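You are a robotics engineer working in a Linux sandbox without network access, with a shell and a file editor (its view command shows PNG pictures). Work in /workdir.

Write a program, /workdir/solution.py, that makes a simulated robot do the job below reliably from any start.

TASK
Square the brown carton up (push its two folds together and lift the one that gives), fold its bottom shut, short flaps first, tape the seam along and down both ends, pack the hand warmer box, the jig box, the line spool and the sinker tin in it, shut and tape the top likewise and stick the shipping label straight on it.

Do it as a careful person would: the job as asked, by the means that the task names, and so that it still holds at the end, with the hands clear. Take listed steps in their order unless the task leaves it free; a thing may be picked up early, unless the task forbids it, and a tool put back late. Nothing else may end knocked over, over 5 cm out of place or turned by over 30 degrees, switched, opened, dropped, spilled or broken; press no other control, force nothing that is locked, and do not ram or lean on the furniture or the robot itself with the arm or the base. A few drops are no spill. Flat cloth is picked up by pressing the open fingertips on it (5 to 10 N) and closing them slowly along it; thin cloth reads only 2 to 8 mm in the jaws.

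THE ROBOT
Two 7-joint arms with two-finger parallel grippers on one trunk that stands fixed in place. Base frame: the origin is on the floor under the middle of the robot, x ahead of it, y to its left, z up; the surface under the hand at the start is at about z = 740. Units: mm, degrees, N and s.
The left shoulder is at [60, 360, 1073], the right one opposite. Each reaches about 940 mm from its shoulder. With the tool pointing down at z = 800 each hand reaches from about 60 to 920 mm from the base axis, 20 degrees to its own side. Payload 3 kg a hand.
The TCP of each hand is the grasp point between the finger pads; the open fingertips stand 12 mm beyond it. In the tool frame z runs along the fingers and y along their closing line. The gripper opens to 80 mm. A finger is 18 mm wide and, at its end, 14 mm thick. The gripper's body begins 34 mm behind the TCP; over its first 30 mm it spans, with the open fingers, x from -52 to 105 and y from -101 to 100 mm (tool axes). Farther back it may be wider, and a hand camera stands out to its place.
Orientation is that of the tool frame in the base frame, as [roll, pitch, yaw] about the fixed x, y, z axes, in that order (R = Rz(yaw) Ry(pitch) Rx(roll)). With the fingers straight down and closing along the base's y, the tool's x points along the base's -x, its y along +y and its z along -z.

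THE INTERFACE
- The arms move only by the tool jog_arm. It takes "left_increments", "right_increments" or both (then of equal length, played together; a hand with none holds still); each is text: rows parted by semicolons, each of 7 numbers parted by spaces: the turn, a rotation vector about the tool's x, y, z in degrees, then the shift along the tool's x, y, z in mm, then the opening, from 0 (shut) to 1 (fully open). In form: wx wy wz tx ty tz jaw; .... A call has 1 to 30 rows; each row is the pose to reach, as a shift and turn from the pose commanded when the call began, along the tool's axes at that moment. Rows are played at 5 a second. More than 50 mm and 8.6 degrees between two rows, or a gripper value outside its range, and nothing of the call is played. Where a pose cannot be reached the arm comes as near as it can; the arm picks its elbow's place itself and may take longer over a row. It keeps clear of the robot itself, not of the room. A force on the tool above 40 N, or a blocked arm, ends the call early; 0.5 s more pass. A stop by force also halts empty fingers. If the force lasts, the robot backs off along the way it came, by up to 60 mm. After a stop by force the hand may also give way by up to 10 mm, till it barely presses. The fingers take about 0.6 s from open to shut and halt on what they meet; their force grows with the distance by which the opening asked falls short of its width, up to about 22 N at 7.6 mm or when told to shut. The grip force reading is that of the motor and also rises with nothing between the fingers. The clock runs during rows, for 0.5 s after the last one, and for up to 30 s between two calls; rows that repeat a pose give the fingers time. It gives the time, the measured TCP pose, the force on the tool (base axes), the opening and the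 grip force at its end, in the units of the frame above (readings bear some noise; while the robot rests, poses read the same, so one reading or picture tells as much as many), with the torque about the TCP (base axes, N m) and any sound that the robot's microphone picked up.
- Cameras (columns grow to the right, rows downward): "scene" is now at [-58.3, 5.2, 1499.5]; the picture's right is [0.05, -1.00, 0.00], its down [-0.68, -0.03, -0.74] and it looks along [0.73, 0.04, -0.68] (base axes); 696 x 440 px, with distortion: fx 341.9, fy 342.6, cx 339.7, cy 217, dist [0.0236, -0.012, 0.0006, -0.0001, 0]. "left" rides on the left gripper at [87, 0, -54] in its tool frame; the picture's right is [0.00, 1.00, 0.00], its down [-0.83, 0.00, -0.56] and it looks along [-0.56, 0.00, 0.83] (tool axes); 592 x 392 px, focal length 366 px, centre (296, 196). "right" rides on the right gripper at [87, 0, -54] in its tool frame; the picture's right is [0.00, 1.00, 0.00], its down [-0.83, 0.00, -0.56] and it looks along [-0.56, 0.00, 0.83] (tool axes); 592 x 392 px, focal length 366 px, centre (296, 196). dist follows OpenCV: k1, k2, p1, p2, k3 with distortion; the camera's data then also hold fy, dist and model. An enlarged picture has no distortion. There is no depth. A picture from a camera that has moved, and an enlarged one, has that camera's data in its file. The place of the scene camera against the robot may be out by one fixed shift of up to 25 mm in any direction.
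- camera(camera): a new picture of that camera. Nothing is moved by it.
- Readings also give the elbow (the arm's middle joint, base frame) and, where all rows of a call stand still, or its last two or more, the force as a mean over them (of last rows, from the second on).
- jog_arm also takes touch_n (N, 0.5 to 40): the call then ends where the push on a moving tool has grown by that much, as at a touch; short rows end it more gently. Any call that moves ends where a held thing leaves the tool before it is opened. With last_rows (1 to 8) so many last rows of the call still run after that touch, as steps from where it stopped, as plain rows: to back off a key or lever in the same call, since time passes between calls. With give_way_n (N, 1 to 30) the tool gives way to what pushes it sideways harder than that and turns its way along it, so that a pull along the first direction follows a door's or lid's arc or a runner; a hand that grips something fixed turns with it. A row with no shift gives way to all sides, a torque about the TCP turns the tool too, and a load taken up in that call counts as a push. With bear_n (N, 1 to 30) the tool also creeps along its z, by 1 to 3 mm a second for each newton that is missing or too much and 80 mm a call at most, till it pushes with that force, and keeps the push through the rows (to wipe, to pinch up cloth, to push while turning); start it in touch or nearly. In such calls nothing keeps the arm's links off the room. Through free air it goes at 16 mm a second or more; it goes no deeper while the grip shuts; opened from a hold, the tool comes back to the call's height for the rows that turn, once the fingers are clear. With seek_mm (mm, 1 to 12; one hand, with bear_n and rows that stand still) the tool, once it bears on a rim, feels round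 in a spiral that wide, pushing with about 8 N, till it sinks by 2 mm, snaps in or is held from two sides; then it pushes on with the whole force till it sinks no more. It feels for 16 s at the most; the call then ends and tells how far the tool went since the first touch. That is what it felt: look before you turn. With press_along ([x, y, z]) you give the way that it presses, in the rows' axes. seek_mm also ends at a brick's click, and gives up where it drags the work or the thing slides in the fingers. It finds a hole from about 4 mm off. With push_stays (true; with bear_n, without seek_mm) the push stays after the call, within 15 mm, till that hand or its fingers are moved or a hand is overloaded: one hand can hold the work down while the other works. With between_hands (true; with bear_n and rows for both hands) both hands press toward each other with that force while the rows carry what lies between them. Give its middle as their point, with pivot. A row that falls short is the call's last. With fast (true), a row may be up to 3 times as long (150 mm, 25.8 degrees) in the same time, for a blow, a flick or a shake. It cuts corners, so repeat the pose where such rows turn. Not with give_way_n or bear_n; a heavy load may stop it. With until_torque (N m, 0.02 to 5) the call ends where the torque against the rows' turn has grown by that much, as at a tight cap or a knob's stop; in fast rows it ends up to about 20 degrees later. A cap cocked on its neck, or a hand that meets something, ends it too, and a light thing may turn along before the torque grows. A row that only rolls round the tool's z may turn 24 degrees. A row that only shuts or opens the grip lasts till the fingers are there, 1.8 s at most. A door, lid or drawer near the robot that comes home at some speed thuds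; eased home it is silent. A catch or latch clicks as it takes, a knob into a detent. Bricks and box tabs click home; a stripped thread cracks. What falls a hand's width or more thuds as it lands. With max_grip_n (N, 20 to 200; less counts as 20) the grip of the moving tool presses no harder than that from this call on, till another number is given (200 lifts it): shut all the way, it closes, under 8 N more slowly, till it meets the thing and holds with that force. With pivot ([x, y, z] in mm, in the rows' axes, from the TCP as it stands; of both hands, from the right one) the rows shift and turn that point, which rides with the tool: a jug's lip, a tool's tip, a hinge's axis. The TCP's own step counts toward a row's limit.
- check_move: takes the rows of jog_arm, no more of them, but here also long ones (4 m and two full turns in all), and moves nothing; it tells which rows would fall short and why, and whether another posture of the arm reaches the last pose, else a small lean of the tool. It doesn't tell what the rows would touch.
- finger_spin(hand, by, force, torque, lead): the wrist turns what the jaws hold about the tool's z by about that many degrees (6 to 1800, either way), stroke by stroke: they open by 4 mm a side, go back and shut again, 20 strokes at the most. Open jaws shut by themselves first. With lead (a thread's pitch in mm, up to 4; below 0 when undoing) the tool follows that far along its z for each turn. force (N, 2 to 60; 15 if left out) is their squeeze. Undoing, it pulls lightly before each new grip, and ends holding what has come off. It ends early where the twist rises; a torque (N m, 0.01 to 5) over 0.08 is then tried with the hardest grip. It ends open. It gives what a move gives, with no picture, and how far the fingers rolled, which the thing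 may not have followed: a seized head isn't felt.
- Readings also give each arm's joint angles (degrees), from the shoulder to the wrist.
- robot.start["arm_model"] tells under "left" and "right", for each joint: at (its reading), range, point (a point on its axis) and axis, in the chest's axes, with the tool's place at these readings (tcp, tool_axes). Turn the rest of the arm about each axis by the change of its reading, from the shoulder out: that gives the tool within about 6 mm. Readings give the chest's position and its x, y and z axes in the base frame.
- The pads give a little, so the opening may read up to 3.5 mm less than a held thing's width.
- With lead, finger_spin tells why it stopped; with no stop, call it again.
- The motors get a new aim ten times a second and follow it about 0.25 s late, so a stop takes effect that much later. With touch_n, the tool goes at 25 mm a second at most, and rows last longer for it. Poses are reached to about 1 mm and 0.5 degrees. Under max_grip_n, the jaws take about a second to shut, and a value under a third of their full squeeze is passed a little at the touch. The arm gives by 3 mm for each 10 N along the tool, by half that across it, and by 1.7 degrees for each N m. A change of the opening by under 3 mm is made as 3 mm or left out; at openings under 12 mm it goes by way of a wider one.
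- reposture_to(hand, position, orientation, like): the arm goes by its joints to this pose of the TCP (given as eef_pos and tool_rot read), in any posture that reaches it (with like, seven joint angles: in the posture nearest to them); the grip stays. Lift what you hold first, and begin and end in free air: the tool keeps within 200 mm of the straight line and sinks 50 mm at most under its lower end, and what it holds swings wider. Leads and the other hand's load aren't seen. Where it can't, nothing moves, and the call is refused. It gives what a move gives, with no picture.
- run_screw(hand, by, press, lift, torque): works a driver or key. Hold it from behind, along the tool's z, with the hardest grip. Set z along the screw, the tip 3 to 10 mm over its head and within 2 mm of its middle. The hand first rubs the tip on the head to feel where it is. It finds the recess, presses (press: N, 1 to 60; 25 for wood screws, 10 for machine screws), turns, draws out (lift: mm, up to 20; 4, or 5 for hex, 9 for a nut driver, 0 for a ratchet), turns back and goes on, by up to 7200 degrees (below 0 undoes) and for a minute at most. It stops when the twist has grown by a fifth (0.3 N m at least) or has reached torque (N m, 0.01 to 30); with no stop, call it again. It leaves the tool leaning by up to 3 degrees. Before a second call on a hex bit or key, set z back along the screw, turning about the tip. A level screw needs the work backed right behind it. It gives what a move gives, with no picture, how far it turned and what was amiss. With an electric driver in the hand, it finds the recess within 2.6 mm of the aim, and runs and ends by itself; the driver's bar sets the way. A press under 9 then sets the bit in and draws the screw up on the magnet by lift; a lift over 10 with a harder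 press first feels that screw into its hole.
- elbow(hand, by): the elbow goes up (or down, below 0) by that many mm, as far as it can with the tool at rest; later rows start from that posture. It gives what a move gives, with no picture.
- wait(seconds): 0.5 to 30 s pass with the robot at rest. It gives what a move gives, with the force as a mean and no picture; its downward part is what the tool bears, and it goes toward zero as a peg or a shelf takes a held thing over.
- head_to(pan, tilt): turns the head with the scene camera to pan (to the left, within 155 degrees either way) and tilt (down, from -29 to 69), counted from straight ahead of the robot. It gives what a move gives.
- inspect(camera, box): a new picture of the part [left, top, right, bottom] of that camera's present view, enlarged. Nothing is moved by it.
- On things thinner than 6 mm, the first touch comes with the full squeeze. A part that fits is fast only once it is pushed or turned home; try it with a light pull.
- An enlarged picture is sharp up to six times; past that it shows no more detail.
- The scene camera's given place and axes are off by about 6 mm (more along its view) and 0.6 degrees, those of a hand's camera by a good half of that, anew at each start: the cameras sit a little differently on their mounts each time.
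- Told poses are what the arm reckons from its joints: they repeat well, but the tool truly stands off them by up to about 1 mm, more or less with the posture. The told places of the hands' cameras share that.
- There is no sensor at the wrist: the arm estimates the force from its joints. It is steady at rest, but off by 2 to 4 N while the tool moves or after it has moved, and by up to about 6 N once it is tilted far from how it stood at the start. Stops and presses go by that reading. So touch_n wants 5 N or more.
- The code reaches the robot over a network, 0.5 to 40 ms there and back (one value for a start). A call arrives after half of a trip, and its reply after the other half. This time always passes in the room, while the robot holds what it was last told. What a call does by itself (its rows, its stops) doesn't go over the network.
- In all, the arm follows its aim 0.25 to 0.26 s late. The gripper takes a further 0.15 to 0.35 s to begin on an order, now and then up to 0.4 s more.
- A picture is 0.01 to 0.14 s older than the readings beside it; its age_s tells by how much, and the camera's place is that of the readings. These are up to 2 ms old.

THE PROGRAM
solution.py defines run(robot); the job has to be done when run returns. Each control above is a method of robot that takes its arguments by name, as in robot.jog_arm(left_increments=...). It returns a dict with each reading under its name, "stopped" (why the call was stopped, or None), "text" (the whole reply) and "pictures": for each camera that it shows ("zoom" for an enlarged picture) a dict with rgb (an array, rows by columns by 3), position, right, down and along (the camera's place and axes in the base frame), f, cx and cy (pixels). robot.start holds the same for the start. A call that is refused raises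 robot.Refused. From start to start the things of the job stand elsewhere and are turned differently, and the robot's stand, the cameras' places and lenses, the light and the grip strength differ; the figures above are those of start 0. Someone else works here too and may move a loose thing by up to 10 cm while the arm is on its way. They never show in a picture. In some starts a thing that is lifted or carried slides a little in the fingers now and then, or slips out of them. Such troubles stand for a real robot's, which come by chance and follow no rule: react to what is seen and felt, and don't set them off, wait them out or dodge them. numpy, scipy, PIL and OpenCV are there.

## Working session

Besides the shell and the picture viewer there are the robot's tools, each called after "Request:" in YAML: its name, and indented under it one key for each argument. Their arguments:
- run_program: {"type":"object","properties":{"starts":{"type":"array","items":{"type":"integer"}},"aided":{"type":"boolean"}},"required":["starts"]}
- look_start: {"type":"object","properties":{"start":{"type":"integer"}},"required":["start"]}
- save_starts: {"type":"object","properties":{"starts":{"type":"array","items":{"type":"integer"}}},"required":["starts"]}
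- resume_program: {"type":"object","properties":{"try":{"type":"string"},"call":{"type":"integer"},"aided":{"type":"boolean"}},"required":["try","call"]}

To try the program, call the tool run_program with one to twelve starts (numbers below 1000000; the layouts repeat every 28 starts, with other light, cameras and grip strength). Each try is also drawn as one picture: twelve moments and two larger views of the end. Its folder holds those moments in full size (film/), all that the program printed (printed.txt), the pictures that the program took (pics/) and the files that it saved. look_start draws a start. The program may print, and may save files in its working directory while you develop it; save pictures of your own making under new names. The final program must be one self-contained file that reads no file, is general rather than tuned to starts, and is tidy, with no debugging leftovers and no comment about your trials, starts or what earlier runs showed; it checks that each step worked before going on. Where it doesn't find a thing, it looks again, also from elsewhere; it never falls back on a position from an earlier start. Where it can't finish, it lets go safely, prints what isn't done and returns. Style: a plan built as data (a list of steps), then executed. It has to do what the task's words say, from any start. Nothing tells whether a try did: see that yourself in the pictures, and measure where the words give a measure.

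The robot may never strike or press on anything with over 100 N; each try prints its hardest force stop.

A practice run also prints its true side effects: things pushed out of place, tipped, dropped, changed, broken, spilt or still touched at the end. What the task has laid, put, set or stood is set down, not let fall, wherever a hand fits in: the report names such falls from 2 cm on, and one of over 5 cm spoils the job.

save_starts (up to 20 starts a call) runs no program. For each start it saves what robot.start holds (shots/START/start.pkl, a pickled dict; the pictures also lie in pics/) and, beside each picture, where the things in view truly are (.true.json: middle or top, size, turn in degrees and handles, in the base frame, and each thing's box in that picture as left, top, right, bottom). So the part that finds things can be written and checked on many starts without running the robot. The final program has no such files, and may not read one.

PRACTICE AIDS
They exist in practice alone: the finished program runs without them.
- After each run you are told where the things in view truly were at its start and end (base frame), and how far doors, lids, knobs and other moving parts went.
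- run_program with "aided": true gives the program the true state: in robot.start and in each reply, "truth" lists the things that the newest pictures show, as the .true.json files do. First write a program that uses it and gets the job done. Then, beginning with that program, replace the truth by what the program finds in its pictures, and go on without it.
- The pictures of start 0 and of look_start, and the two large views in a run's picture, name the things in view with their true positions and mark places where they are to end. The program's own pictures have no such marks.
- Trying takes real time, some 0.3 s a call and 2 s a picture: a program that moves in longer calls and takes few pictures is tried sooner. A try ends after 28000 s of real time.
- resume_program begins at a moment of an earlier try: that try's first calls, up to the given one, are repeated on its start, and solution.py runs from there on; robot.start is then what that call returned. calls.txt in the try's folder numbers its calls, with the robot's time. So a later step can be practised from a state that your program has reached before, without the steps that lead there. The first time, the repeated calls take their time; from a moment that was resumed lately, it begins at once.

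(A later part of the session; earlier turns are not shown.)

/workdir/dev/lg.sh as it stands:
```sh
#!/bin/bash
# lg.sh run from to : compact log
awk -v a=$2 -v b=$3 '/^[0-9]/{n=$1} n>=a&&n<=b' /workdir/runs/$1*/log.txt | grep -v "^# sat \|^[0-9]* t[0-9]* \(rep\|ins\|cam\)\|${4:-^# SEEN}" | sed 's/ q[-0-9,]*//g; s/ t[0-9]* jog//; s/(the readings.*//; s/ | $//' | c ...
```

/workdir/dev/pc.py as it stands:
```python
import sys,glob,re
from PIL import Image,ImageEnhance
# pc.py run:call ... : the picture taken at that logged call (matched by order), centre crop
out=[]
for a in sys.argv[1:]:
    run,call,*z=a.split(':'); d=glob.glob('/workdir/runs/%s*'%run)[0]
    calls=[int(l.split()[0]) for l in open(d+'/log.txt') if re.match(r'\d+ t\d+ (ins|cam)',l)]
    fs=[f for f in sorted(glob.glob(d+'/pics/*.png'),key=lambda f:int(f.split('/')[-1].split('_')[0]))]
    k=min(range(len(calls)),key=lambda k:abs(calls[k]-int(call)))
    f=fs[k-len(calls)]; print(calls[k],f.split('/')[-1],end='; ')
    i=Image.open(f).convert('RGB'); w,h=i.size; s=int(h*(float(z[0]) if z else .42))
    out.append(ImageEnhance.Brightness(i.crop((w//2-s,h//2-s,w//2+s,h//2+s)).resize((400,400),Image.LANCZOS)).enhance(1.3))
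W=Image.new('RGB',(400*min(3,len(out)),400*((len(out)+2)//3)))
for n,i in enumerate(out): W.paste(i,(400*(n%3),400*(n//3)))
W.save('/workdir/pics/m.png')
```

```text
truly, parts that move: brown carton back bottom flap turns from 90 (shut) to 0 (open) degrees: 0 at the start, -2.9 to 90.3 on the way, 90 at the end; brown carton front bottom flap turns from 90 (shut) to 0 (open) degrees: 0 at the start, 0 to 90.3 on the way, 90 at the end; brown carton left bottom flap turns from 90 (shut) to 0 (open) degrees: 0 at the start, 0 to 140.6 on the way, 89.7 at the end; brown carton right bottom flap turns from 90 (shut) to 0 (open) degrees: -0 at the start, -0 to 139.2 on the way, 89.7 at the end; brown carton back wall turns from 90 (shut) to 0 (open) degrees: 178 at the start, 45 to 178 on the way, 90.3 at the end; brown carton left wall turns from 90 (shut) to 0 (open) degrees: 2 at the start, 2 to 135.1 on the way, 89.7 at the end; brown carton left top flap turns from 90 (shut) to 0 (open) degrees: 0 at the start, -80.3 to 138.6 on the way, 89.9 at the end; brown carton back top flap turns from 90 (shut) to 0 (open) degrees: 0 at the start, -86.8 to 90.3 on the way, 90 at the end
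0@0; 1@32 [630. -60.] 120; 2@32; 3@95; 4@116; 5@136; drift 1 0.9 -1.6 -0.1 -0.0 -0.5 -0.8 0.1 -8.6 -0.8 cccoff -0/48 -2/47 6@149 snap; 7@222; 8@249; 9@270; 10@288; 11@303; 12@335; 13@365; 14@394; 15@426; 16@443; drift 1 0.5 -1.3 -0.1 -0.1 -0.8 -0.2 -0.4 -8.9 -0.1 cccoff 0/47 -0/48 17@456 snap; label [ 8.3 -2.9 -0.3  7.1] 0.68 0.02 stuck (array([-3.1,  2.1]), np.float64(-0.1)) 18@528; 19@575;

start 98: the program ran to its end; ended at 1171 s after 716 calls; force stops 0; side effects: hand warmer box was let fall 2 cm into its place; jig box was let fall 3 cm into its place; line spool was let fall 3 cm into its place; sinker tin was let fall 3 cm into its place; picture: runs/091_start98/film.png
truly, at the start (base frame, mm): brown carton middle [698.0, -166.0, 742.0], turned -85.0 degrees; hand warmer box middle [609.0, 2.0, 757.0], turned 73.0 degrees; brown carton inside top [654.0, -171.0, 818.0], turned -85.0 degrees; jig box middle [492.0, 48.0, 753.0], turned -170.0 degrees; line spool middle [489.0, 226.0, 752.0], turned -120.0 degrees; sinker tin middle [618.0, 207.0, 754.0], turned 88.0 degrees; shipping label middle [720.0, 108.0, 815.0], turned -112.0 degrees; brown carton left bottom flap middle [611.0, -149.0, 748.0], turned to 0.0 degrees (shut 90.0, open 0.0); brown carton front bottom flap middle [610.0, -175.0, 742.0], turned to 0.0 degrees (shut 90.0, open 0.0); label feeder middle [744.0, 98.0, 777.0], turned -112.0 degrees; brown carton back bottom flap middle [624.0, -324.0, 751.0], turned to 0.0 degrees (shut 90.0, open 0.0); brown carton left wall middle [696.0, -141.0, 748.0], turned to 2.0 degrees (shut 90.0, open 0.0); brown carton back wall middle [712.0, -316.0, 751.0], turned to 178.0 degrees (shut 90.0, open 0.0); brown carton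 left top flap middle [780.0, -133.0, 748.0], turned to 0.0 degrees (shut 90.0, open 0.0); brown carton front top flap middle [787.0, -158.0, 742.0], turned to 0.0 degrees (shut 90.0, open 0.0); brown carton back top flap middle [801.0, -307.0, 751.0], turned to 0.0 degrees (shut 90.0, open 0.0)
truly, at the end (base frame, mm): brown carton middle [661.0, -15.0, 792.0], turned -62.0 degrees; shipping label middle [620.0, -37.0, 845.0], turned -152.0 degrees; blue tape gun middle [638.0, -488.0, 769.0], turned -8.0 degrees; brown carton right top flap middle [623.0, -109.0, 839.0], turned to 90.0 degrees (shut 90.0, open 0.0); leaflet middle [974.0, -391.0, 873.0], turned -90.0 degrees; brown carton back top flap middle [560.0, -71.0, 843.0], turned to 90.1 degrees (shut 90.0, open 0.0); brown carton back wall middle [526.0, -89.0, 792.0], turned to 90.8 degrees (shut 90.0, open 0.0)
truly, parts that move: brown carton left bottom flap turns from 90 (shut) to 0 (open) degrees: 0 at the start, 0 to 144.9 on the way, 89.7 at the end; brown carton front bottom flap turns from 90 (shut) to 0 (open) degrees: 0 at the start, 0 to 90.3 on the way, 90 at the end; brown carton back bottom flap turns from 90 (shut) to 0 (open) degrees: 0 at the start, -2.9 to 90.3 on the way, 90 at the end; brown carton left wall turns from 90 (shut) to 0 (open) degrees: 2 at the start, 2 to 135.1 on the way, 89.2 at the end; brown carton back wall turns from 90 (shut) to 0 (open) degrees: 178 at the start, 45 to 178 on the way, 90.8 at the end; brown carton left top flap turns from 90 (shut) to 0 (open) degrees: 0 at the start, -80 to 138.6 on the way, 90 at the end; brown carton front top flap turns from 90 (shut) to 0 (open) degrees: 0 at the start, -84.2 to 90.3 on the way, 90.3 at the end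; brown carton back top flap turns from 90 (shut) to 0 (open) degrees: 0 at the start, -87.6 to 90.3 on the way, 90.1 at the end
0@0; 1@32 [590. -60.] 118; 2@32; 3@154; 4@175; 5@195; drift 1 1.4 0.9 0.0 0.1 -0.7 -0.5 -0.2 -7.5 -0.1 ccctape the bottom: stopped in row 5 (right hand): the held thing left the tool; the commanded pose is now the measured one
   at #267
rests 5131/0.53/0.25 20881/0.76/0.00 9239/0.58/0.20 13871/0.66/0.11 off -1/47 -3/47 off -2/48 -3/47 6@208 snap; 7@300; 8@326; 9@347; 10@363; 11@377; 12@417; 13@447; 14@476; 15@507; 16@525; topple [38. 30.]
rests 24650/0.95/0.00 13801/0.71/0.15 14337/0.52/0.04 19229/0.78/0.07 drift 0 0.6 0.3 0.2 -0.0 -0.9 -0.2 -0.1 -6.5 -0.3 ccctape the top: stopped (right hand): the held thing left the tool; the commanded pose is now the measured one
   at #617
rests 22583/0.89/0.00 13984/0.67/0.10 12368/0.53/0.13 18276/0.76/0.06 off -2/48 -2/48 off -1/47 -2/47 17@538 snap thud; label [ 6.1 -1.7 -0.1  9.9] 0.69 0.02 stuck (array([-0.6,  1.5]), np.float64(-0.2)) 18@650; 19@697;

start 99: the program ran to its end; ended at 1076 s after 630 calls; force stops 0; side effects: hand warmer box was let fall 2 cm into its place; line spool was let fall 3 cm into its place; picture: runs/091_start99/film.png
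truly, at the start (base frame, mm): brown carton middle [700.0, -125.0, 742.0], turned -90.0 degrees; hand warmer box middle [614.0, 36.0, 757.0], turned -102.0 degrees; brown carton inside top [655.0, -125.0, 818.0], turned -90.0 degrees; jig box middle [608.0, 190.0, 753.0], turned -160.0 degrees; line spool middle [590.0, 301.0, 752.0], turned -114.0 degrees; sinker tin middle [768.0, 291.0, 754.0], turned 5.0 degrees; shipping label middle [840.0, 55.0, 815.0], turned -66.0 degrees; brown carton back bottom flap middle [611.0, -275.0, 751.0], turned to 0.0 degrees (shut 90.0, open 0.0); brown carton right bottom flap middle [615.0, -300.0, 744.0], turned to -0.0 degrees (shut 90.0, open 0.0); brown carton back wall middle [700.0, -275.0, 751.0], turned to 178.0 degrees (shut 90.0, open 0.0); brown carton back top flap middle [789.0, -275.0, 751.0], turned to 0.0 degrees (shut 90.0, open 0.0); brown carton front bottom flap middle [611.0, -125.0, 742.0], turned to 0.0 degrees (shut 90.0, open 0.0); brown carton left bottom flap middle [615.0, -100.0, 748.0], turned to 0.0 degrees (shut 90.0, open 0.0); brown carton left wall middle [700.0, -100.0, 748.0], turned to 2.0 degrees (shut 90.0, open 0.0); brown carton front top flap middle [789.0, -125.0, 742.0], turned to 0.0 degrees (shut 90.0, open 0.0); brown carton left top flap middle [785.0, -100.0, 748.0], turned to 0.0 degrees (shut 90.0, open 0.0)
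truly, at the end (base frame, mm): shipping label middle [722.0, -168.0, 845.0], turned -160.0 degrees
truly, parts that move: brown carton back bottom flap turns from 90 (shut) to 0 (open) degrees: 0 at the start, -2.9 to 90.3 on the way, 90 at the end; brown carton right bottom flap turns from 90 (shut) to 0 (open) degrees: -0 at the start, -0 to 139.5 on the way, 89.7 at the end; brown carton back wall turns from 90 (shut) to 0 (open) degrees: 178 at the start, 45 to 178 on the way, 90.2 at the end; brown carton back top flap turns from 90 (shut) to 0 (open) degrees: 0 at the start, -87.8 to 90.3 on the way, 90 at the end; brown carton front bottom flap turns from 90 (shut) to 0 (open) degrees: 0 at the start, 0 to 90.3 on the way, 90 at the end; brown carton left bottom flap turns from 90 (shut) to 0 (open) degrees: 0 at the start, 0 to 138.2 on the way, 89.7 at the end; brown carton left wall turns from 90 (shut) to 0 (open) degrees: 2 at the start, 2 to 135.1 on the way, 89.8 at the end; brown carton front top flap turns from 90 (shut) to 0 (open) degrees: 0 at the start, -84.2 to 90.3 on the way, 90.2 at the end
0@0; 1@30 [630. -60.] 120; 2@30; 3@113; 4@134; 5@154; drift 0 0.6 climb -0.8 -0.0 0.0 -1.3 -0.3 -0.0 -6.5 -0.1 cccoff -1/47 -2/48 6@167 snap; 7@243; 8@270; 9@291; 10@309; 11@325; 12@356; 13@387; 14@418; 15@449; 16@467; drift 0 1.4 1.7 -0.2 0.2 -1.1 -0.5 -0.1 -6.4 -0.0 cccoff -2/48 -2/49 17@482 snap; label [ 5.6 -4.2 -0.7  9.6] 0.66 0.02 stuck (array([2.9, 4.2]), np.float64(0.1)) 18@560; 19@629;

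start 100: the program ran to its end; ended at 1026 s after 598 calls; force stops 0; side effects: sinker tin was let fall 2 cm into its place; picture: runs/091_start100/film.png
truly, at the start (base frame, mm): brown carton middle [661.0, -128.0, 742.0], turned -94.0 degrees; hand warmer box middle [726.0, 51.0, 757.0], turned 23.0 degrees; brown carton inside top [617.0, -125.0, 818.0], turned -94.0 degrees; jig box middle [682.0, 162.0, 753.0], turned -63.0 degrees; line spool middle [579.0, 145.0, 752.0], turned -45.0 degrees; sinker tin middle [678.0, 290.0, 754.0], turned 6.0 degrees; shipping label middle [851.0, 141.0, 815.0], turned -108.0 degrees; brown carton back bottom flap middle [563.0, -272.0, 751.0], turned to 0.0 degrees (shut 90.0, open 0.0); brown carton back wall middle [651.0, -277.0, 751.0], turned to 178.0 degrees (shut 90.0, open 0.0); brown carton right bottom flap middle [565.0, -297.0, 744.0], turned to -0.0 degrees (shut 90.0, open 0.0); brown carton back top flap middle [740.0, -283.0, 751.0], turned to 0.0 degrees (shut 90.0, open 0.0); brown carton front bottom flap middle [573.0, -122.0, 742.0], turned to 0.0 degrees (shut 90.0, open 0.0); brown carton left bottom flap middle [578.0, -97.0, 748.0], turned to 0.0 degrees (shut 90.0, open 0.0); brown carton left wall middle [663.0, -103.0, 748.0], turned to 2.0 degrees (shut 90.0, open 0.0); brown carton front top flap middle [750.0, -134.0, 742.0], turned to 0.0 degrees (shut 90.0, open 0.0); brown carton left top flap middle [748.0, -108.0, 748.0], turned to 0.0 degrees (shut 90.0, open 0.0)
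truly, at the end (base frame, mm): brown carton middle [696.0, -28.0, 792.0], turned -61.0 degrees; shipping label middle [653.0, -51.0, 845.0], turned -151.0 degrees
truly, parts that move: brown carton back bottom flap turns from 90 (shut) to 0 (open) degrees: 0 at the start, -2.9 to 90.3 on the way, 90 at the end; brown carton back wall turns from 90 (shut) to 0 (open) degrees: 178 at the start, 45 to 178 on the way, 90.4 at the end; brown carton right bottom flap turns from 90 (shut) to 0 (open) degrees: -0 at the start, -0 to 143.2 on the way, 89.7 at the end; brown carton back top flap turns from 90 (shut) to 0 (open) degrees: 0 at the start, -86.7 to 90.3 on the way, 90.1 at the end; brown carton front bottom flap turns from 90 (shut) to 0 (open) degrees: 0 at the start, 0 to 90.3 on the way, 90 at the end; brown carton left bottom flap turns from 90 (shut) to 0 (open) degrees: 0 at the start, 0 to 138.6 on the way, 89.7 at the end; brown carton left wall turns from 90 (shut) to 0 (open) degrees: 2 at the start, 2 to 135.1 on the way, 89.6 at the end; brown carton front top flap turns from 90 (shut) to 0 (open) degrees: 0 at the start, -84.9 to 90.3 on the way, 90.3 at the end
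0@0; 1@31 [630. -60.] 120; 2@31; 3@110; 4@131; 5@151; drift 1 -0.1 -1.6 -0.2 0.2 -0.7 -0.5 0.1 -7.5 0.1 ccccoff -0/48 -2/49 6@164 snap; 7@240; 8@267; 9@288; 10@306; 11@322; 12@354; 13@383; 14@413; 15@444; 16@462; drift 1 -0.2 -1.7 -0.3 0.1 -0.7 -0.4 0.1 -7.4 0.1 cccoff -0/48 -2/48 17@475 snap; label [14.8  0.1  0.1  6.3] 0.7 0.01 stuck (array([-2.3,  0.6]), np.float64(-0.3)) 18@552; 19@597;

start 101: the program ran to its end; ended at 1118 s after 670 calls; force stops 0; side effects: jig box was let fall 2 cm into its place; picture: runs/091_start101/film.png
truly, at the start (base frame, mm): brown carton middle [650.0, -275.0, 742.0], turned -90.0 degrees; hand warmer box middle [680.0, 5.0, 757.0], turned -10.0 degrees; brown carton inside top [605.0, -275.0, 818.0], turned -90.0 degrees; jig box middle [527.0, -56.0, 753.0], turned -78.0 degrees; line spool middle [608.0, -93.0, 752.0], turned 11.0 degrees; sinker tin middle [553.0, 138.0, 754.0], turned -57.0 degrees; shipping label middle [824.0, -81.0, 815.0], turned -104.0 degrees; brown carton back bottom flap middle [561.0, -425.0, 751.0], turned to 0.0 degrees (shut 90.0, open 0.0); brown carton back wall middle [650.0, -425.0, 751.0], turned to 178.0 degrees (shut 90.0, open 0.0); brown carton front bottom flap middle [561.0, -275.0, 742.0], turned to 0.0 degrees (shut 90.0, open 0.0); brown carton left bottom flap middle [565.0, -250.0, 748.0], turned to 0.0 degrees (shut 90.0, open 0.0); brown carton left wall middle [650.0, -250.0, 748.0], turned to 2.0 degrees (shut 90.0, open 0.0); brown carton back top flap middle [739.0, -425.0, 751.0], turned to 0.0 degrees (shut 90.0, open 0.0); brown carton front top flap middle [739.0, -275.0, 742.0], turned to 0.0 degrees (shut 90.0, open 0.0); brown carton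 left top flap middle [735.0, -250.0, 748.0], turned to 0.0 degrees (shut 90.0, open 0.0); blue tape gun middle [668.0, -675.0, 769.0], turned 14.0 degrees
truly, at the end (base frame, mm): brown carton middle [636.0, -199.0, 792.0], turned -90.0 degrees; shipping label middle [591.0, -198.0, 845.0], turned 180.0 degrees; brown carton right top flap middle [559.0, -263.0, 839.0], turned to 89.9 degrees (shut 90.0, open 0.0); brown carton back top flap middle [521.0, -199.0, 843.0], turned to 90.0 degrees (shut 90.0, open 0.0); brown carton right wall middle [559.0, -301.0, 792.0], turned to 89.5 degrees (shut 90.0, open 0.0)
truly, parts that move: brown carton back bottom flap turns from 90 (shut) to 0 (open) degrees: 0 at the start, -3 to 90.3 on the way, 90 at the end; brown carton back wall turns from 90 (shut) to 0 (open) degrees: 178 at the start, 45 to 178 on the way, 90.5 at the end; brown carton front bottom flap turns from 90 (shut) to 0 (open) degrees: 0 at the start, 0 to 90.3 on the way, 90 at the end; brown carton left bottom flap turns from 90 (shut) to 0 (open) degrees: 0 at the start, 0 to 143.5 on the way, 89.7 at the end; brown carton left wall turns from 90 (shut) to 0 (open) degrees: 2 at the start, 2 to 135.1 on the way, 89.5 at the end; brown carton back top flap turns from 90 (shut) to 0 (open) degrees: 0 at the start, -88.1 to 90.3 on the way, 90 at the end; brown carton front top flap turns from 90 (shut) to 0 (open) degrees: 0 at the start, -85.2 to 90.3 on the way, 90.2 at the end; brown carton left top flap turns from 90 (shut) to 0 (open) degrees: 0 at the start, -80.8 to 137.9 on the way, 89.9 at the end
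0@0; 1@32 [590. -60.] 118; 2@32; 3@153; 4@174; 5@194; drift 1 0.2 -1.3 -0.2 0.1 -0.7 -0.2 -0.2 -6.0 -0.5 ccccoff -2/47 -4/49 6@207 snap; 7@285; 8@312; 9@333; 10@351; 11@365; 12@398; 13@429; 14@462; 15@495; 16@513; drift 1 -0.3 -1.3 -0.0 0.2 -0.5 -0.5 0.1 -6.2 -0.1 coff -2/47 -3/47 17@526 snap snap, rip; label [6.9 0.9 0.1 8.4] 0.7 0.01 stuck (array([0.7, 0.9]), np.float64(0.2)) 18@602; 19@669;

start 117: the program ran to its end; ended at 1131 s after 663 calls; force stops 0; side effects: hand warmer box was let fall 2 cm into its place; jig box was let fall 3 cm into its place; line spool was let fall 3 cm into its place; sinker tin was let fall 3 cm into its place; picture: runs/091_start117/film.png
truly, at the start (base frame, mm): hand warmer box middle [671.0, 143.0, 757.0], turned 179.0 degrees; brown carton inside top [655.0, -275.0, 818.0], turned -90.0 degrees; jig box middle [562.0, -116.0, 753.0], turned -97.0 degrees; line spool middle [578.0, 75.0, 752.0], turned 61.0 degrees; sinker tin middle [748.0, -6.0, 754.0], turned 147.0 degrees; shipping label middle [878.0, -162.0, 815.0], turned -89.0 degrees; brown carton back bottom flap middle [611.0, -425.0, 751.0], turned to 0.0 degrees (shut 90.0, open 0.0); brown carton front bottom flap middle [611.0, -275.0, 742.0], turned to 0.0 degrees (shut 90.0, open 0.0); brown carton left bottom flap middle [615.0, -250.0, 748.0], turned to 0.0 degrees (shut 90.0, open 0.0); brown carton right bottom flap middle [615.0, -450.0, 744.0], turned to -0.0 degrees (shut 90.0, open 0.0); brown carton back wall middle [700.0, -425.0, 751.0], turned to 178.0 degrees (shut 90.0, open 0.0); brown carton left wall middle [700.0, -250.0, 748.0], turned to 2.0 degrees (shut 90.0, open 0.0)
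truly, at the end (base frame, mm): brown carton middle [678.0, 13.0, 792.0], turned -60.0 degrees; hand warmer box middle [595.0, 38.0, 764.0], turned -134.0 degrees; brown carton inside top [611.0, -25.0, 748.0], turned -60.0 degrees; jig box middle [631.0, -87.0, 760.0], turned 44.0 degrees; line spool middle [568.0, -45.0, 757.0], turned 136.0 degrees; sinker tin middle [657.0, -5.0, 759.0], turned 29.0 degrees; shipping label middle [585.0, -41.0, 845.0], turned 29.0 degrees
truly, parts that move: brown carton back bottom flap turns from 90 (shut) to 0 (open) degrees: 0 at the start, -2.9 to 90.3 on the way, 90 at the end; brown carton front bottom flap turns from 90 (shut) to 0 (open) degrees: 0 at the start, 0 to 90.3 on the way, 90 at the end; brown carton left bottom flap turns from 90 (shut) to 0 (open) degrees: 0 at the start, 0 to 143.8 on the way, 89.7 at the end; brown carton right bottom flap turns from 90 (shut) to 0 (open) degrees: -0 at the start, -0 to 142.9 on the way, 89.7 at the end; brown carton back wall turns from 90 (shut) to 0 (open) degrees: 178 at the start, 45 to 178 on the way, 90.4 at the end; brown carton left wall turns from 90 (shut) to 0 (open) degrees: 2 at the start, 2 to 135.1 on the way, 89.6 at the end; brown carton left top flap turns from 90 (shut) to 0 (open) degrees: 0 at the start, -80.5 to 138.6 on the way, 89.9 at the end; brown carton front top flap turns from 90 (shut) to 0 (open) degrees: 0 at the start, -85.7 to 90.3 on the way, 90.2 at the end
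0@0; 1@31 [630. -60.] 120; 2@31; 3@143; 4@164; 5@184; drift 1 -0.8 -0.7 0.0 -0.1 -0.4 -0.8 0.0 -8.5 -0.3 cccoff 1/47 -1/47 6@197 snap; 7@271; 8@298; 9@319; 10@337; 11@353; 12@389; 13@418; 14@448; 15@479; 16@497; drift 0 -0.1 -1.4 0.1 -0.1 -0.7 -0.4 -0.2 -8.1 0.1 cccoff 0/48 0/47 17@512 snap; label [ 6.   1.1 -0.4  8.7] 0.72 0.01 stuck (array([ 0. , -1.4]), np.float64(-0.7)) 18@587; 19@662;
```

```bash
cd /workdir && grep -n -i "snap\|rip" runs/091_start101/log.txt | cut -c1-230; dev/lg.sh 091_start101 560 575 | cut -c1-200; grep -n "def cut_script" -A26 src/b_things.py; grep -n "def tape_run_script" -A28 src/b_things.py; cat dev/ends.py
```

```text
300:238 t397 jog r7 q-71,52,90,129,-123,27,70 | L 556,7,932 F-5,3,22 g47 R 638,-165,1064 F0,-6,-3 g22 | heard: rip
301:239 t399 jog r8 q-74,49,94,129,-115,26,65 | L 556,7,932 F-4,2,22 g48 R 636,-164,1101 F0,-3,-2 g22 | heard: rip
302:240 t402 jog r11 q-74,48,97,129,-110,26,64 | L 556,7,932 F-4,2,21 g48 R 627,-148,1121 F-2,-0,2 g22 | heard: rip
304:242 t403 jog r2 q-73,48,98,130,-111,27,66 | L 556,7,932 F-4,2,22 g48 R 622,-137,1121 F-2,-2,6 g22 | heard: rip
305:243 t406 jog r8 q-73,64,86,126,-96,11,58 | L 556,7,932 F-4,3,21 g48 R 654,-197,1084 F-2,1,7 g22 | heard: rip
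306:244 t406 jog r2 q-73,64,86,127,-100,12,63 | L 556,7,932 F-4,3,21 g48 R 648,-187,1085 F-2,0,6 g22 | heard: rip
311:249 t416 jog r7 q-69,64,89,128,-111,17,76 | L 610,41,934 F-3,2,18 g0 R 622,-138,1084 F-2,0,5 g22 | heard: rip, rip
312:250 t418 jog r9 q-64,66,92,131,-120,25,89 | L 610,41,934 F-3,1,18 g0 R 588,-74,1084 F-2,-1,6 g22 | heard: rip
313:251 t424 jog r30 q17,38,60,114,-116,92,58 | L 610,41,934 F-2,-0,18 g0 R 450,184,1014 F-5,3,2 g23 | heard: rip
314:252 t425 jog r1 q17,39,60,114,-117,92,59 | L 610,41,934 F-2,0,18 g0 R 450,183,1008 F-6,4,3 g23 | heard: rip
315:253 t427 jog r7 q19,42,58,114,-119,93,61 | L 610,41,934 F-2,0,18 g0 R 450,184,978 F-4,5,1 g23 | heard: rip
319:257 t432 jog r2 q-9,32,75,123,-113,71,75 | L 610,41,934 F-2,0,19 g0 R 480,130,1034 F-5,5,-1 g22 | heard: snap
692:557 t915 jog r7 q-66,61,82,128,-138,30,75 | L 567,-1,858 F-4,3,16 g48 R 648,-174,990 F1,-5,-0 g22 | heard: rip
693:558 t917 jog r8 q-68,57,86,128,-130,28,72 | L 567,-1,858 F-4,4,16 g48 R 647,-172,1027 F-2,-3,-4 g22 | heard: rip
694:559 t920 jog r11 q-68,56,88,129,-126,29,72 | L 567,-1,858 F-4,4,16 g48 R 637,-156,1047 F-2,-0,1 g22 | heard: rip
696:561 t921 jog r2 q-68,55,89,130,-127,30,73 | L 567,-1,858 F-4,4,17 g48 R 632,-145,1047 F-0,-1,6 g22 | heard: rip
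697:562 t924 jog r8 q-69,69,78,123,-113,9,68 | L 567,-1,858 F-4,3,17 g48 R 664,-206,1011 F-0,2,5 g22 | heard: rip, rip
703:568 t934 jog r7 q-67,75,82,127,-125,19,79 | L 621,33,860 F-7,1,19 g0 R 632,-146,1010 F-2,1,4 g22 | heard: rip, rip
704:569 t936 jog r9 q-62,78,85,130,-133,28,88 | L 621,33,860 F-7,1,19 g0 R 599,-83,1010 F-2,-2,7 g22 | heard: rip
705:570 t943 jog r30 q16,51,60,114,-126,97,61 | L 622,32,860 F-5,-1,18 g0 R 463,177,941 F-5,3,0 g23 | heard: rip
706:571 t943 jog r1 q16,51,59,114,-127,97,62 | L 622,32,860 F-5,-1,18 g0 R 464,177,935 F-4,6,2 g23 | heard: rip
707:572 t945 jog r7 q18,55,57,113,-129,98,63 | L 622,32,860 F-5,-0,19 g0 R 462,176,905 F-4,3,2 g23 | heard: rip
708:573 t948 jog r9 q4,49,66,120,-126,88,72 | L 622,32,860 F-4,-1,18 g0 R 480,147,941 F-3,1,-2 g22 | heard: snap, rip
714:579 t960 rep r q12,42,70,95,-85,90,84 d3 | L 466,383,1198 F-2,0,0 g0 R 470,190,1070 F-1,-1,-1 g22 | heard: snap
560 r2 | L 567,-1,858 F-4,3,16 g48 R 635,-150,1047 F-2,-0,5 g22
561 r2 | L 567,-1,858 F-4,4,17 g48 R 632,-145,1047 F-0,-1,6 g22 | heard: rip
562 r8 | L 567,-1,858 F-4,3,17 g48 R 664,-206,1011 F-0,2,5 g22 | heard: rip, rip
563 r2 | L 567,-1,858 F-4,3,16 g48 R 659,-196,1010 F-1,-0,6 g22
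564 l4 | L 567,-0,882 F-2,-1,1 g48 R 659,-196,1010 F-1,-1,7 g22
565 l13 | L 621,34,888 F-3,1,1 g0 R 658,-195,1010 F-1,0,7 g22
566 l3 | L 621,33,872 F-3,-0,-0 g0 R 658,-195,1010 F-2,1,6 g22
567 l6 | L 621,33,860 F-7,1,19 g0 R 658,-195,1010 F-2,1,6 g22
568 r7 | L 621,33,860 F-7,1,19 g0 R 632,-146,1010 F-2,1,4 g22 | heard: rip, rip
569 r9 | L 621,33,860 F-7,1,19 g0 R 599,-83,1010 F-2,-2,7 g22 | heard: rip
570 r30 | L 622,32,860 F-5,-1,18 g0 R 463,177,941 F-5,3,0 g23 | heard: rip
571 r1 | L 622,32,860 F-5,-1,18 g0 R 464,177,935 F-4,6,2 g23 | heard: rip
572 r7 | L 622,32,860 F-5,-0,19 g0 R 462,176,905 F-4,3,2 g23 | heard: rip
573 r9 | L 622,32,860 F-4,-1,18 g0 R 480,147,941 F-3,1,-2 g22 | heard: snap, rip
574 r5 | L 622,32,860 F-5,-1,18 g0 R 471,164,953 F-3,-3,-1 g22
575 l3 | L 646,39,973 F-3,-1,0 g0 R 472,165,953 F-4,-2,-0 g22
361:def cut_script(carton):
362-    """Tips the gun, a little in each line, so that its blade cuts the tape."""
363-    return [dict(right=[gun_pose(carton, END - max(lean + 38, 0) / 2, TAIL, lean, (-4, 0))], turn=2)
364-            for lean in (-52, -48, -45, -42, -39, -36, -32, -28)]
365-
366-
367-def tape_end_script(carton):
368-    return [dict(right=[gun_pose(carton, END + 35, TAIL, -45)], step=5),
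369-            dict(left=[side_hold(carton, 30).moved(carton.across * 10),
370-                       side_hold(carton, 110).moved(carton.across * 25)])]
371-
372-
373-def taping_script(carton):
374-    return tape_start_script(carton) + tape_run_script(carton) + cut_script(carton)[:5:2] + tape_end_script(carton)
375-
376-
377-def gun_load(grasp):
378-    return placed(GUN_BALLS, -grasp.R.T @ grasp.p, grasp.R.T)
379-
380-
381-def overturned(grasp):
382-    """The same hold from the other side of the gun."""
383-    return Pose(HANDLE + rot(X, 180) @ (grasp.p - HANDLE), rot(X, 180) @ grasp.R)
384-
385-
386-def is_overturned(grasp):
387-    return grasp.R[2, 2] > 0
324:def tape_run_script(carton):
325-    """Rolls up one end, along the seam and down the other end.
326-
327-    The gun leans against the face that it rolls on, so that the wrist's give keeps the push even;
328-    it stays upright till it has climbed the first corner, where a leaning gun would dig in.
329-    After a line with feel, the roller shows where the face with that normal truly is."""
330-    def gun(*place):
331-        return gun_pose(carton, *place)
332-
333-    def corner(side, leans, pushes, lead):
334-        """Round the long flaps' ends, and round the end wall's rim, which lies a little lower."""
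335-        poses = []
336-        for angle in (0, 10, 20, 30, 45, 59, 61, 75, 90)[::side]:
337-            out = vec(side * sind(angle), cosd(angle))
338-            edge = vec(side * 100, 0) if angle < 60 else vec(side * HALF_LENGTH, -6)
339-            lean, push = (np.interp(angle, (0, 45, 90), values) for values in (leans, pushes))
340-            poses.append(gun(*(edge + ROLLER_RADIUS * out), lean, vec(lead * cosd(angle), 0) - push * out))
341-        return poses
342-
343-    def seam(start, end):
344-        return [gun(s, ROLLER_RADIUS, np.interp(s, [-80, -48], [FIRST_LEAN, SEAM_LEAN]),
345-                    (np.interp(s, [-96, -48], [4.5, 0]), np.interp(s, [-80, -48], [-11, -9])))
346-                for s in np.linspace(start, end, round((end - start) / (4 if start < -50 else 8)) + 1)[1:]]
347-    return [dict(right=[gun(-END, z, FIRST_LEAN, (np.interp(z, [-16, -8], [11, 6]), 0))
348-                        for z in np.linspace(TAIL, -10, 8)]),
349-            dict(right=corner(-1, [FIRST_LEAN] * 3, (10, 8, 6), 4.5) + seam(-100, -94), climb=True, feel=Z),
350-            dict(right=seam(-94, -87), climb=True, feel=Z), dict(right=seam(-87, -80), climb=True, feel=Z),
351-            dict(right=seam(-80, -48), feel=Z), dict(right=seam(-48, -36)),
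352-            dict(left=[seam_hold(carton, 25)], step=10), dict(left=[side_hold(carton, 25)]),
import sys,glob,json,os,re
import numpy as np
from PIL import Image,ImageEnhance,ImageDraw
# ends.py run [first last]: the last three zooms (scene, left, right) on the carton of each try
ds=sorted(glob.glob('/workdir/runs/%s_*'%sys.argv[1]),key=lambda d:int(d.split('start')[-1]))
if len(sys.argv)>2: ds=ds[int(sys.argv[2]):int(sys.argv[3])]
S=300
W=Image.new('RGB',(S*len(ds),S*3))
for c,d in enumerate(ds):
    fs=sorted(glob.glob(d+'/pics/*zoom.png'),key=lambda f:int(f.split('/')[-1].split('_')[0]))
    got={}
    for f in fs[::-1]:
        j=json.load(open(f[:-4]+'.json')); p=j['position']; cam=0 if abs(p[1])<100 and p[0]<100 else 1 if p[1]>0 else 2
        if cam==0 and 0 not in got and len(got)==0: continue
        if cam not in got: got[cam]=f
        if len(got)==3: break
    for r,f in got.items():
        i=Image.open(f).convert('RGB'); w,h=i.size; s=int(h*.3)
        i=ImageEnhance.Brightness(i.crop((w//2-s,h//2-s,w//2+s,h//2+s)).resize((S,S),Image.LANCZOS)).enhance(1.25)
        ImageDraw.Draw(i).text((2,2),d.split('_')[-1]+' '+os.path.basename(f)[:3],fill='yellow')
        W.paste(i,(S*c,S*r))
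W.save('/workdir/pics/m.png')
```

```bash
cd /workdir && dev/lg.sh 091_start101 572 604 | cut -c1-150 | head -50; python dev/pc.py 091_start101:596 091_start101:597 091_start101:598 091_start101:599
```

```text
572 r7 | L 622,32,860 F-5,-0,19 g0 R 462,176,905 F-4,3,2 g23 | heard: rip
573 r9 | L 622,32,860 F-4,-1,18 g0 R 480,147,941 F-3,1,-2 g22 | heard: snap, rip
574 r5 | L 622,32,860 F-5,-1,18 g0 R 471,164,953 F-3,-3,-1 g22
575 l3 | L 646,39,973 F-3,-1,0 g0 R 472,165,953 F-4,-2,-0 g22
587 r4 | L 466,383,1198 F-2,-0,2 g0 R 628,-703,807 F-2,0,-1 g22
588 r1 | L 466,383,1198 F-2,-2,0 g0 R 627,-703,777 F-1,1,-0 g22 | stopped in row 1 (right hand): the force on the tool changed by as much as was asked
589 r4 | L 466,383,1198 F-2,-2,0 g0 R 627,-703,777 F-1,0,3 g48
590 r3 | L 466,383,1198 F-2,-1,-0 g0 R 627,-702,817 F-3,0,2 g48
591 r3 | L 466,383,1199 F-2,0,0 g0 R 628,-703,946 F-1,-0,0 g48
# fit 83607 0.74 0.000
#   C 598 -59 118 90 90 90 90 90 err [ 0.1 -1.4] -0.3 in=598,-58,748/-62
# STEP 18 stick the label on
603 l4 r4 | L 466,383,1199 F-2,0,1 g60 R 718,-288,1001 F-2,1,1 g60
597 650_zoom.png; 597 650_zoom.png; 598 651_zoom.png; 599 652_zoom.png; 
```

View /workdir/pics/m.png

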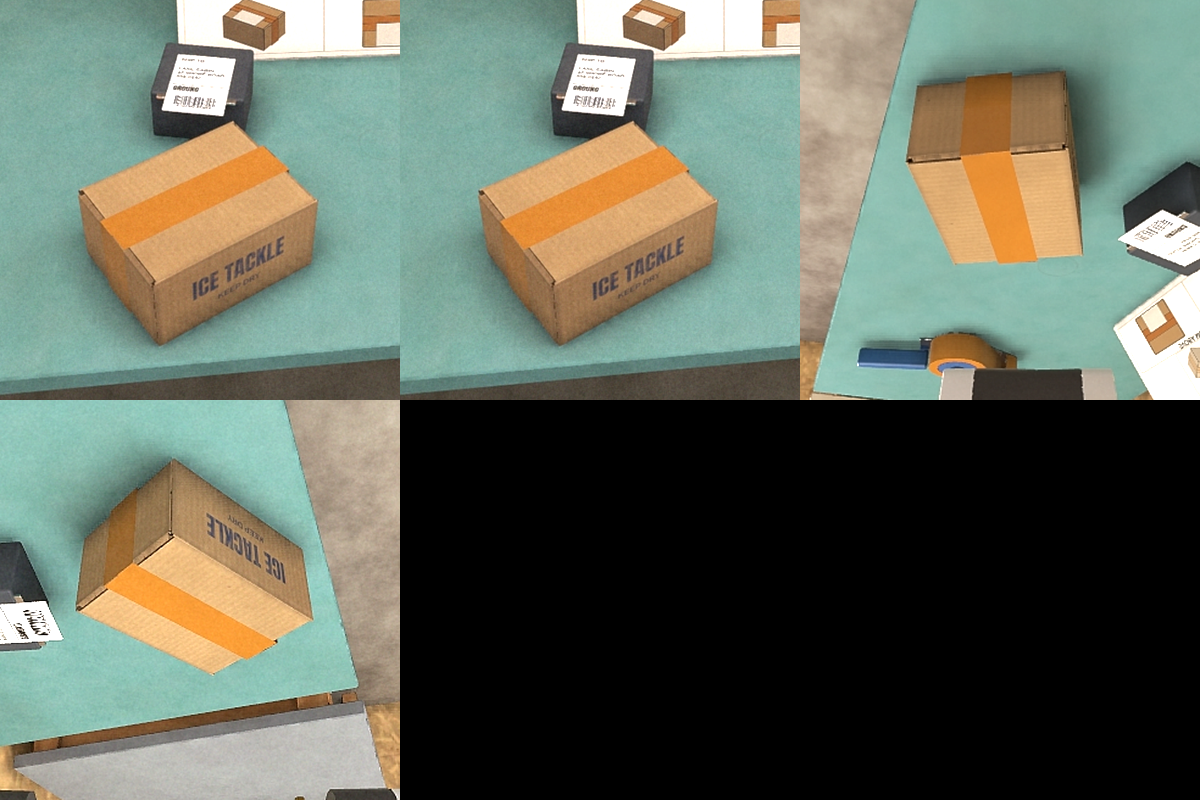

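```bash
cd /workdir && sed -n 708,730p runs/091_start101/log.txt | cut -c1-170; python - <<'E'
from PIL import Image,ImageEnhance
import glob
d='/workdir/runs/091_start101/pics/'
a=Image.open(glob.glob(d+'649_*.png')[0]).convert('RGB'); b=Image.open(glob.glob(d+'652_*.png')[0]).convert('RGB'); c=Image.open(glob.glob(d+'650_*.png')[0]).convert('RGB')
print(a.size,b.size,c.size)
W=Image.new('RGB',(1300,420)); W.paste(a.resize((560,370)),(0,0))
w,h=b.size; W.paste(ImageEnhance.Brightness(b.crop((int(w*.25),int(h*.15),int(w*.55),int(h*.6))).resize((370,420),Image.LANCZOS)).enhance(1.3),(560,0))
w,h=c.size; W.paste(ImageEnhance.Brightness(c.crop((int(w*.25),int(h*.4),int(w*.55),int(h*.85))).resize((370,420),Image.LANCZOS)).enhance(1.3),(930,0))
W.save('/workdir/pics/m.png')
E
grep -l "snap, rip\|rip, snap" runs/08[0159]*/log.txt runs/091*/log.txt | wc -l; for f in runs/08[0159]*/log.txt runs/091*/log.txt; do n=$(grep -c snap $f); [ $n -ne 2 ] && echo $f $n; done
```

```text
573 t948 jog r9 q4,49,66,120,-126,88,72 | L 622,32,860 F-4,-1,18 g0 R 480,147,941 F-3,1,-2 g22 | heard: snap, rip
574 t949 jog r5 q3,50,69,118,-125,86,75 | L 622,32,860 F-5,-1,18 g0 R 471,164,953 F-3,-3,-1 g22 | 
575 t951 jog l3 q-32,56,67,96,-6,58,-136 | L 646,39,973 F-3,-1,0 g0 R 472,165,953 F-4,-2,-0 g22 | 
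576 t952 rep l q-19,16,35,100,9,69,-97 d0 | L 652,172,1090 F-3,-2,1 g0 R 472,165,953 F-4,-1,-0 g22 | 
577 t954 rep l q-3,-31,-7,132,16,75,-83 d1 | L 466,383,1199 F-3,-0,2 g0 R 472,165,953 F-4,0,1 g22 | 
578 t959 rep r q5,44,69,110,-102,83,77 d3 | L 466,383,1199 F-3,1,2 g0 R 481,160,990 F-2,1,-1 g22 | 
579 t960 rep r q12,42,70,95,-85,90,84 d3 | L 466,383,1198 F-2,0,0 g0 R 470,190,1070 F-1,-1,-1 g22 | heard: snap
580 t961 rep r q20,40,58,92,-90,107,82 d3 | L 466,383,1198 F-3,-0,0 g0 R 511,123,1072 F-3,-0,1 g22 | 
581 t962 rep r q32,38,40,89,-86,124,85 d1 | L 466,383,1198 F-3,0,0 g0 R 517,51,1091 F-4,-0,2 g22 | 
582 t964 rep r q2,27,31,103,-51,92,83 d0 | L 467,382,1198 F-3,1,2 g0 R 604,-213,976 F-2,-1,1 g22 | 
583 t966 rep r q-25,15,25,118,-19,58,78 d1 | L 467,382,1198 F-1,1,-1 g0 R 614,-394,948 F-2,1,-1 g22 | 
584 t967 rep r q-25,17,13,119,8,48,79 d1 | L 466,383,1199 F-2,2,0 g0 R 621,-465,924 F-3,1,-2 g22 | 
585 t968 rep r q-26,21,1,119,34,39,80 d1 | L 466,383,1199 F-2,2,-0 g0 R 625,-578,905 F-2,1,-3 g22 | 
586 t970 rep r q-25,26,-9,113,59,31,85 d1 | L 466,382,1199 F-2,1,-1 g0 R 627,-703,907 F-3,0,-1 g22 | 
587 t971 jog r4 q-28,38,-4,108,70,26,73 | L 466,383,1198 F-2,-0,2 g0 R 628,-703,807 F-2,0,-1 g22 | 
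588 t973 jog r1 q-29,42,-3,106,73,25,68 | L 466,383,1198 F-2,-2,0 g0 R 627,-703,777 F-1,1,-0 g22 | stopped in row 1 (right hand): the force on the tool changed by as much
589 t975 jog r4 q-29,42,-3,106,73,25,68 | L 466,383,1198 F-2,-2,0 g0 R 627,-703,777 F-1,0,3 g48 | 
# SEEN tape gun [0.6 0.4 0. ] 0.2
590 t976 jog r3 q-27,37,-5,109,69,27,74 | L 466,383,1198 F-2,-1,-0 g0 R 627,-702,817 F-3,0,2 g48 | 
591 t977 jog r3 q-22,22,-12,113,54,34,90 | L 466,383,1199 F-2,0,0 g0 R 628,-703,946 F-1,-0,0 g48 | 
592 t0 cam {'camera': 'right'} |  | taken
# SEEN tape gun [0.4 0.4 0. ] 0.4
593 t979 rep r q-15,9,-15,117,43,45,46 d3 | L 466,383,1199 F-1,1,1 g0 R 629,-620,1038 F-1,-0,1 g48 | 
54
runs/080_start18/log.txt 3
runs/080_start28/log.txt 3
runs/080_start29/log.txt 3
runs/080_start30/log.txt 3
runs/080_start31/log.txt 3
runs/080_start32/log.txt 3
runs/080_start33/log.txt 3
runs/080_start36/log.txt 1
runs/080_start42/log.txt 3
runs/081_start34/log.txt 3
runs/081_start36/log.txt 3
runs/081_start37/log.txt 3
runs/081_start38/log.txt 3
runs/081_start39/log.txt 3
runs/081_start40/log.txt 3
runs/081_start41/log.txt 3
runs/081_start43/log.txt 3
runs/081_start44/log.txt 3
runs/081_start45/log.txt 3
runs/085_start56/log.txt 3
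runs/085_start57/log.txt 3
runs/085_start58/log.txt 3
runs/085_start59/log.txt 3
runs/085_start60/log.txt 1
runs/085_start61/log.txt 3
runs/085_start62/log.txt 3
runs/085_start63/log.txt 3
runs/085_start64/log.txt 3
runs/085_start65/log.txt 3
runs/085_start66/log.txt 3
runs/085_start67/log.txt 3
runs/089_start68/log.txt 3
runs/089_start69/log.txt 3
runs/089_start70/log.txt 3
runs/089_start71/log.txt 3
runs/089_start72/log.txt 3
runs/089_start73/log.txt 3
runs/089_start74/log.txt 3
runs/089_start75/log.txt 3
runs/089_start76/log.txt 3
runs/089_start77/log.txt 3
runs/089_start78/log.txt 3
runs/089_start79/log.txt 3
runs/091_start100/log.txt 3
runs/091_start101/log.txt 3
runs/091_start117/log.txt 3
runs/091_start89/log.txt 3
runs/091_start92/log.txt 3
runs/091_start93/log.txt 3
runs/091_start94/log.txt 3
runs/091_start95/log.txt 3
runs/091_start96/log.txt 3
runs/091_start97/log.txt 3
runs/091_start98/log.txt 3
runs/091_start99/log.txt 3Traceback (most recent call last):
  File "<stdin>", line 4, in <module>
IndexError: list index out of range
```

View /workdir/pics/m.png

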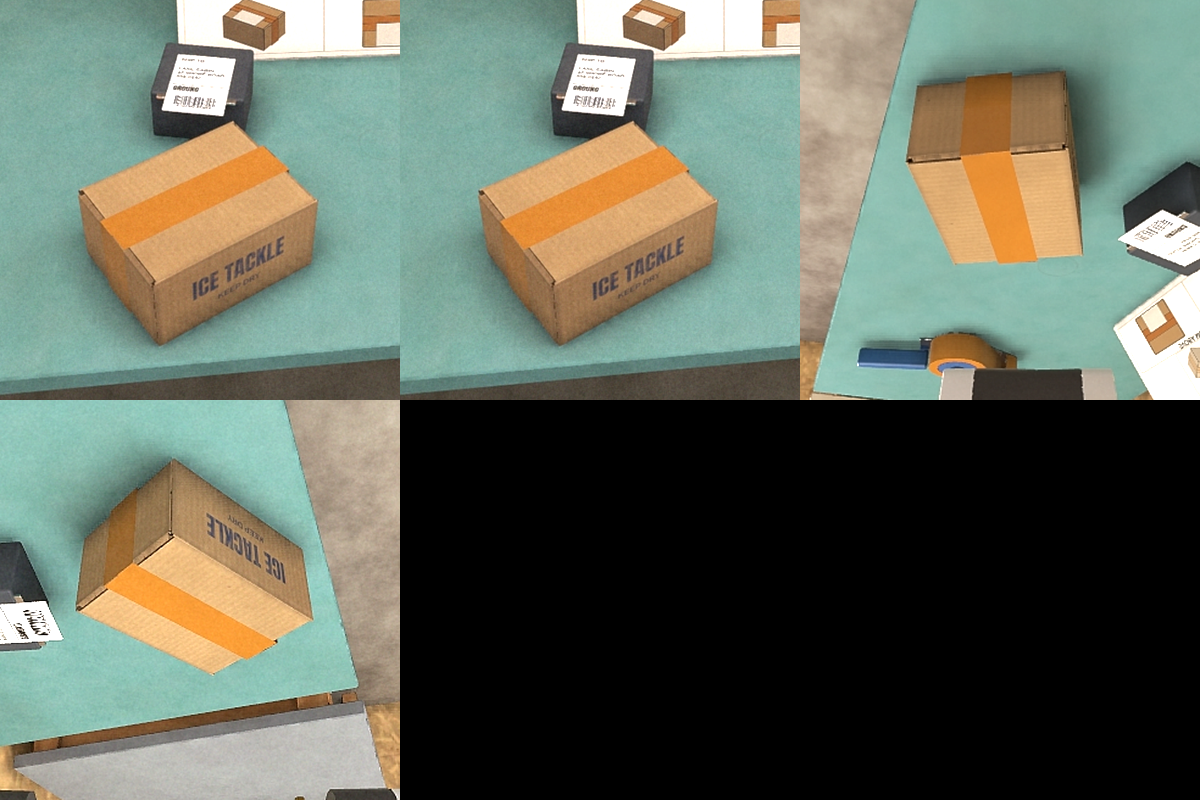

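```bash
cd /workdir && for r in 091_start100 091_start99 091_start97 089_start70; do echo $r; grep -h "snap" runs/$r/log.txt | cut -c1-170; done; sed -n 352,360p src/b_things.py; ls runs/091_start101/pics | grep png | tail -32 | tr '\n' ' '; grep -n "heard" src/a_core.py
```

```text
091_start100
213 t376 jog r2 q-10,34,73,120,-117,67,73 | L 648,42,935 F2,2,23 g0 R 516,126,1034 F-1,3,-3 g23 | heard: snap
522 t892 jog r7 q13,54,58,115,-133,95,62 | L 650,26,861 F1,-2,23 g0 R 487,163,904 F-3,2,-3 g23 | heard: rip, snap, rip
525 t896 jog r2 q-8,49,70,123,-130,79,74 | L 650,26,861 F1,-1,23 g0 R 515,117,954 F-1,2,-4 g23 | heard: snap
091_start99
215 t386 jog r2 q-8,35,72,120,-118,69,71 | L 651,41,935 F-0,-0,16 g0 R 514,132,1031 F-1,2,-5 g23 | heard: snap
527 t897 jog r7 q15,56,57,109,-133,94,60 | L 662,39,861 F-2,-0,14 g0 R 503,180,907 F-1,4,-2 g23 | heard: rip, snap, rip
530 t902 jog r2 q-5,50,69,118,-130,78,72 | L 662,39,861 F-2,1,14 g0 R 529,133,957 F-1,2,-5 g23 | heard: snap
091_start97
195 t363 jog r2 q-7,34,70,120,-118,69,71 | L 649,42,934 F1,-0,16 g0 R 514,132,1029 F4,1,-3 g23 | heard: snap
499 t869 jog r7 q16,56,55,108,-131,94,61 | L 660,35,860 F2,0,16 g0 R 504,179,904 F3,3,-1 g23 | heard: rip, snap, rip
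502 t873 jog r2 q-4,49,68,118,-128,80,73 | L 660,35,860 F1,0,17 g0 R 529,131,955 F3,1,-2 g23 | heard: snap
089_start70
253 t431 jog r2 q-9,33,75,123,-114,72,75 | L 614,38,934 F1,-0,15 g0 R 486,129,1035 F-3,2,-4 g23 | heard: snap
589 t976 jog r7 q20,55,56,109,-127,99,63 | L 621,37,860 F1,-1,15 g0 R 467,185,905 F-2,4,-2 g23 | heard: rip, snap, rip
592 t981 jog r2 q-1,47,68,120,-124,84,76 | L 621,37,860 F1,-0,15 g0 R 491,138,956 F-1,-0,-4 g23 | heard: snap
            dict(left=[seam_hold(carton, 25)], step=10), dict(left=[side_hold(carton, 25)]),
            dict(left=[side_hold(carton, 8)], step=8), dict(left=[side_hold(carton, -10)], step=3),
            dict(right=seam(-36, 20), feel=Z), dict(right=seam(20, 92), feel=Z),
            dict(right=corner(1, (SEAM_LEAN, 3, -50), (9, 13, 18), 0) + [gun(END, -12, LAST_LEAN, (-19, 0))],
                 turn=4, feel=carton.along),
            dict(right=[gun(END, -14, LAST_LEAN, (-10, 0))], feel=carton.along),
            dict(right=[gun(END, z, LAST_LEAN, (-9, 0)) for z in np.linspace(-16, TAIL + 3, 7)])]


562_zoom.png 566_zoom.png 574_zoom.png 575_zoom.png 576_zoom.png 582_right.png 585_right.png 588_right.png 601_zoom.png 602_zoom.png 603_right.png 604_right.png 644_right.png 650_zoom.png 651_zoom.png 652_zoom.png 655_right.png 660_zoom.png 661_zoom.png 662_zoom.png 672_zoom.png 673_zoom.png 674_zoom.png 678_left.png 695_zoom.png 696_zoom.png 697_zoom.png 698_zoom.png 722_zoom.png 723_zoom.png 724_zoom.png 725_zoom.png 358:        self.heard = []
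383:        self.heard += [line for line in reply["text"].split("\n") if line.startswith("heard")]
385:    def has_heard(self, sound):
386:        return any(sound in line for line in self.heard)
```

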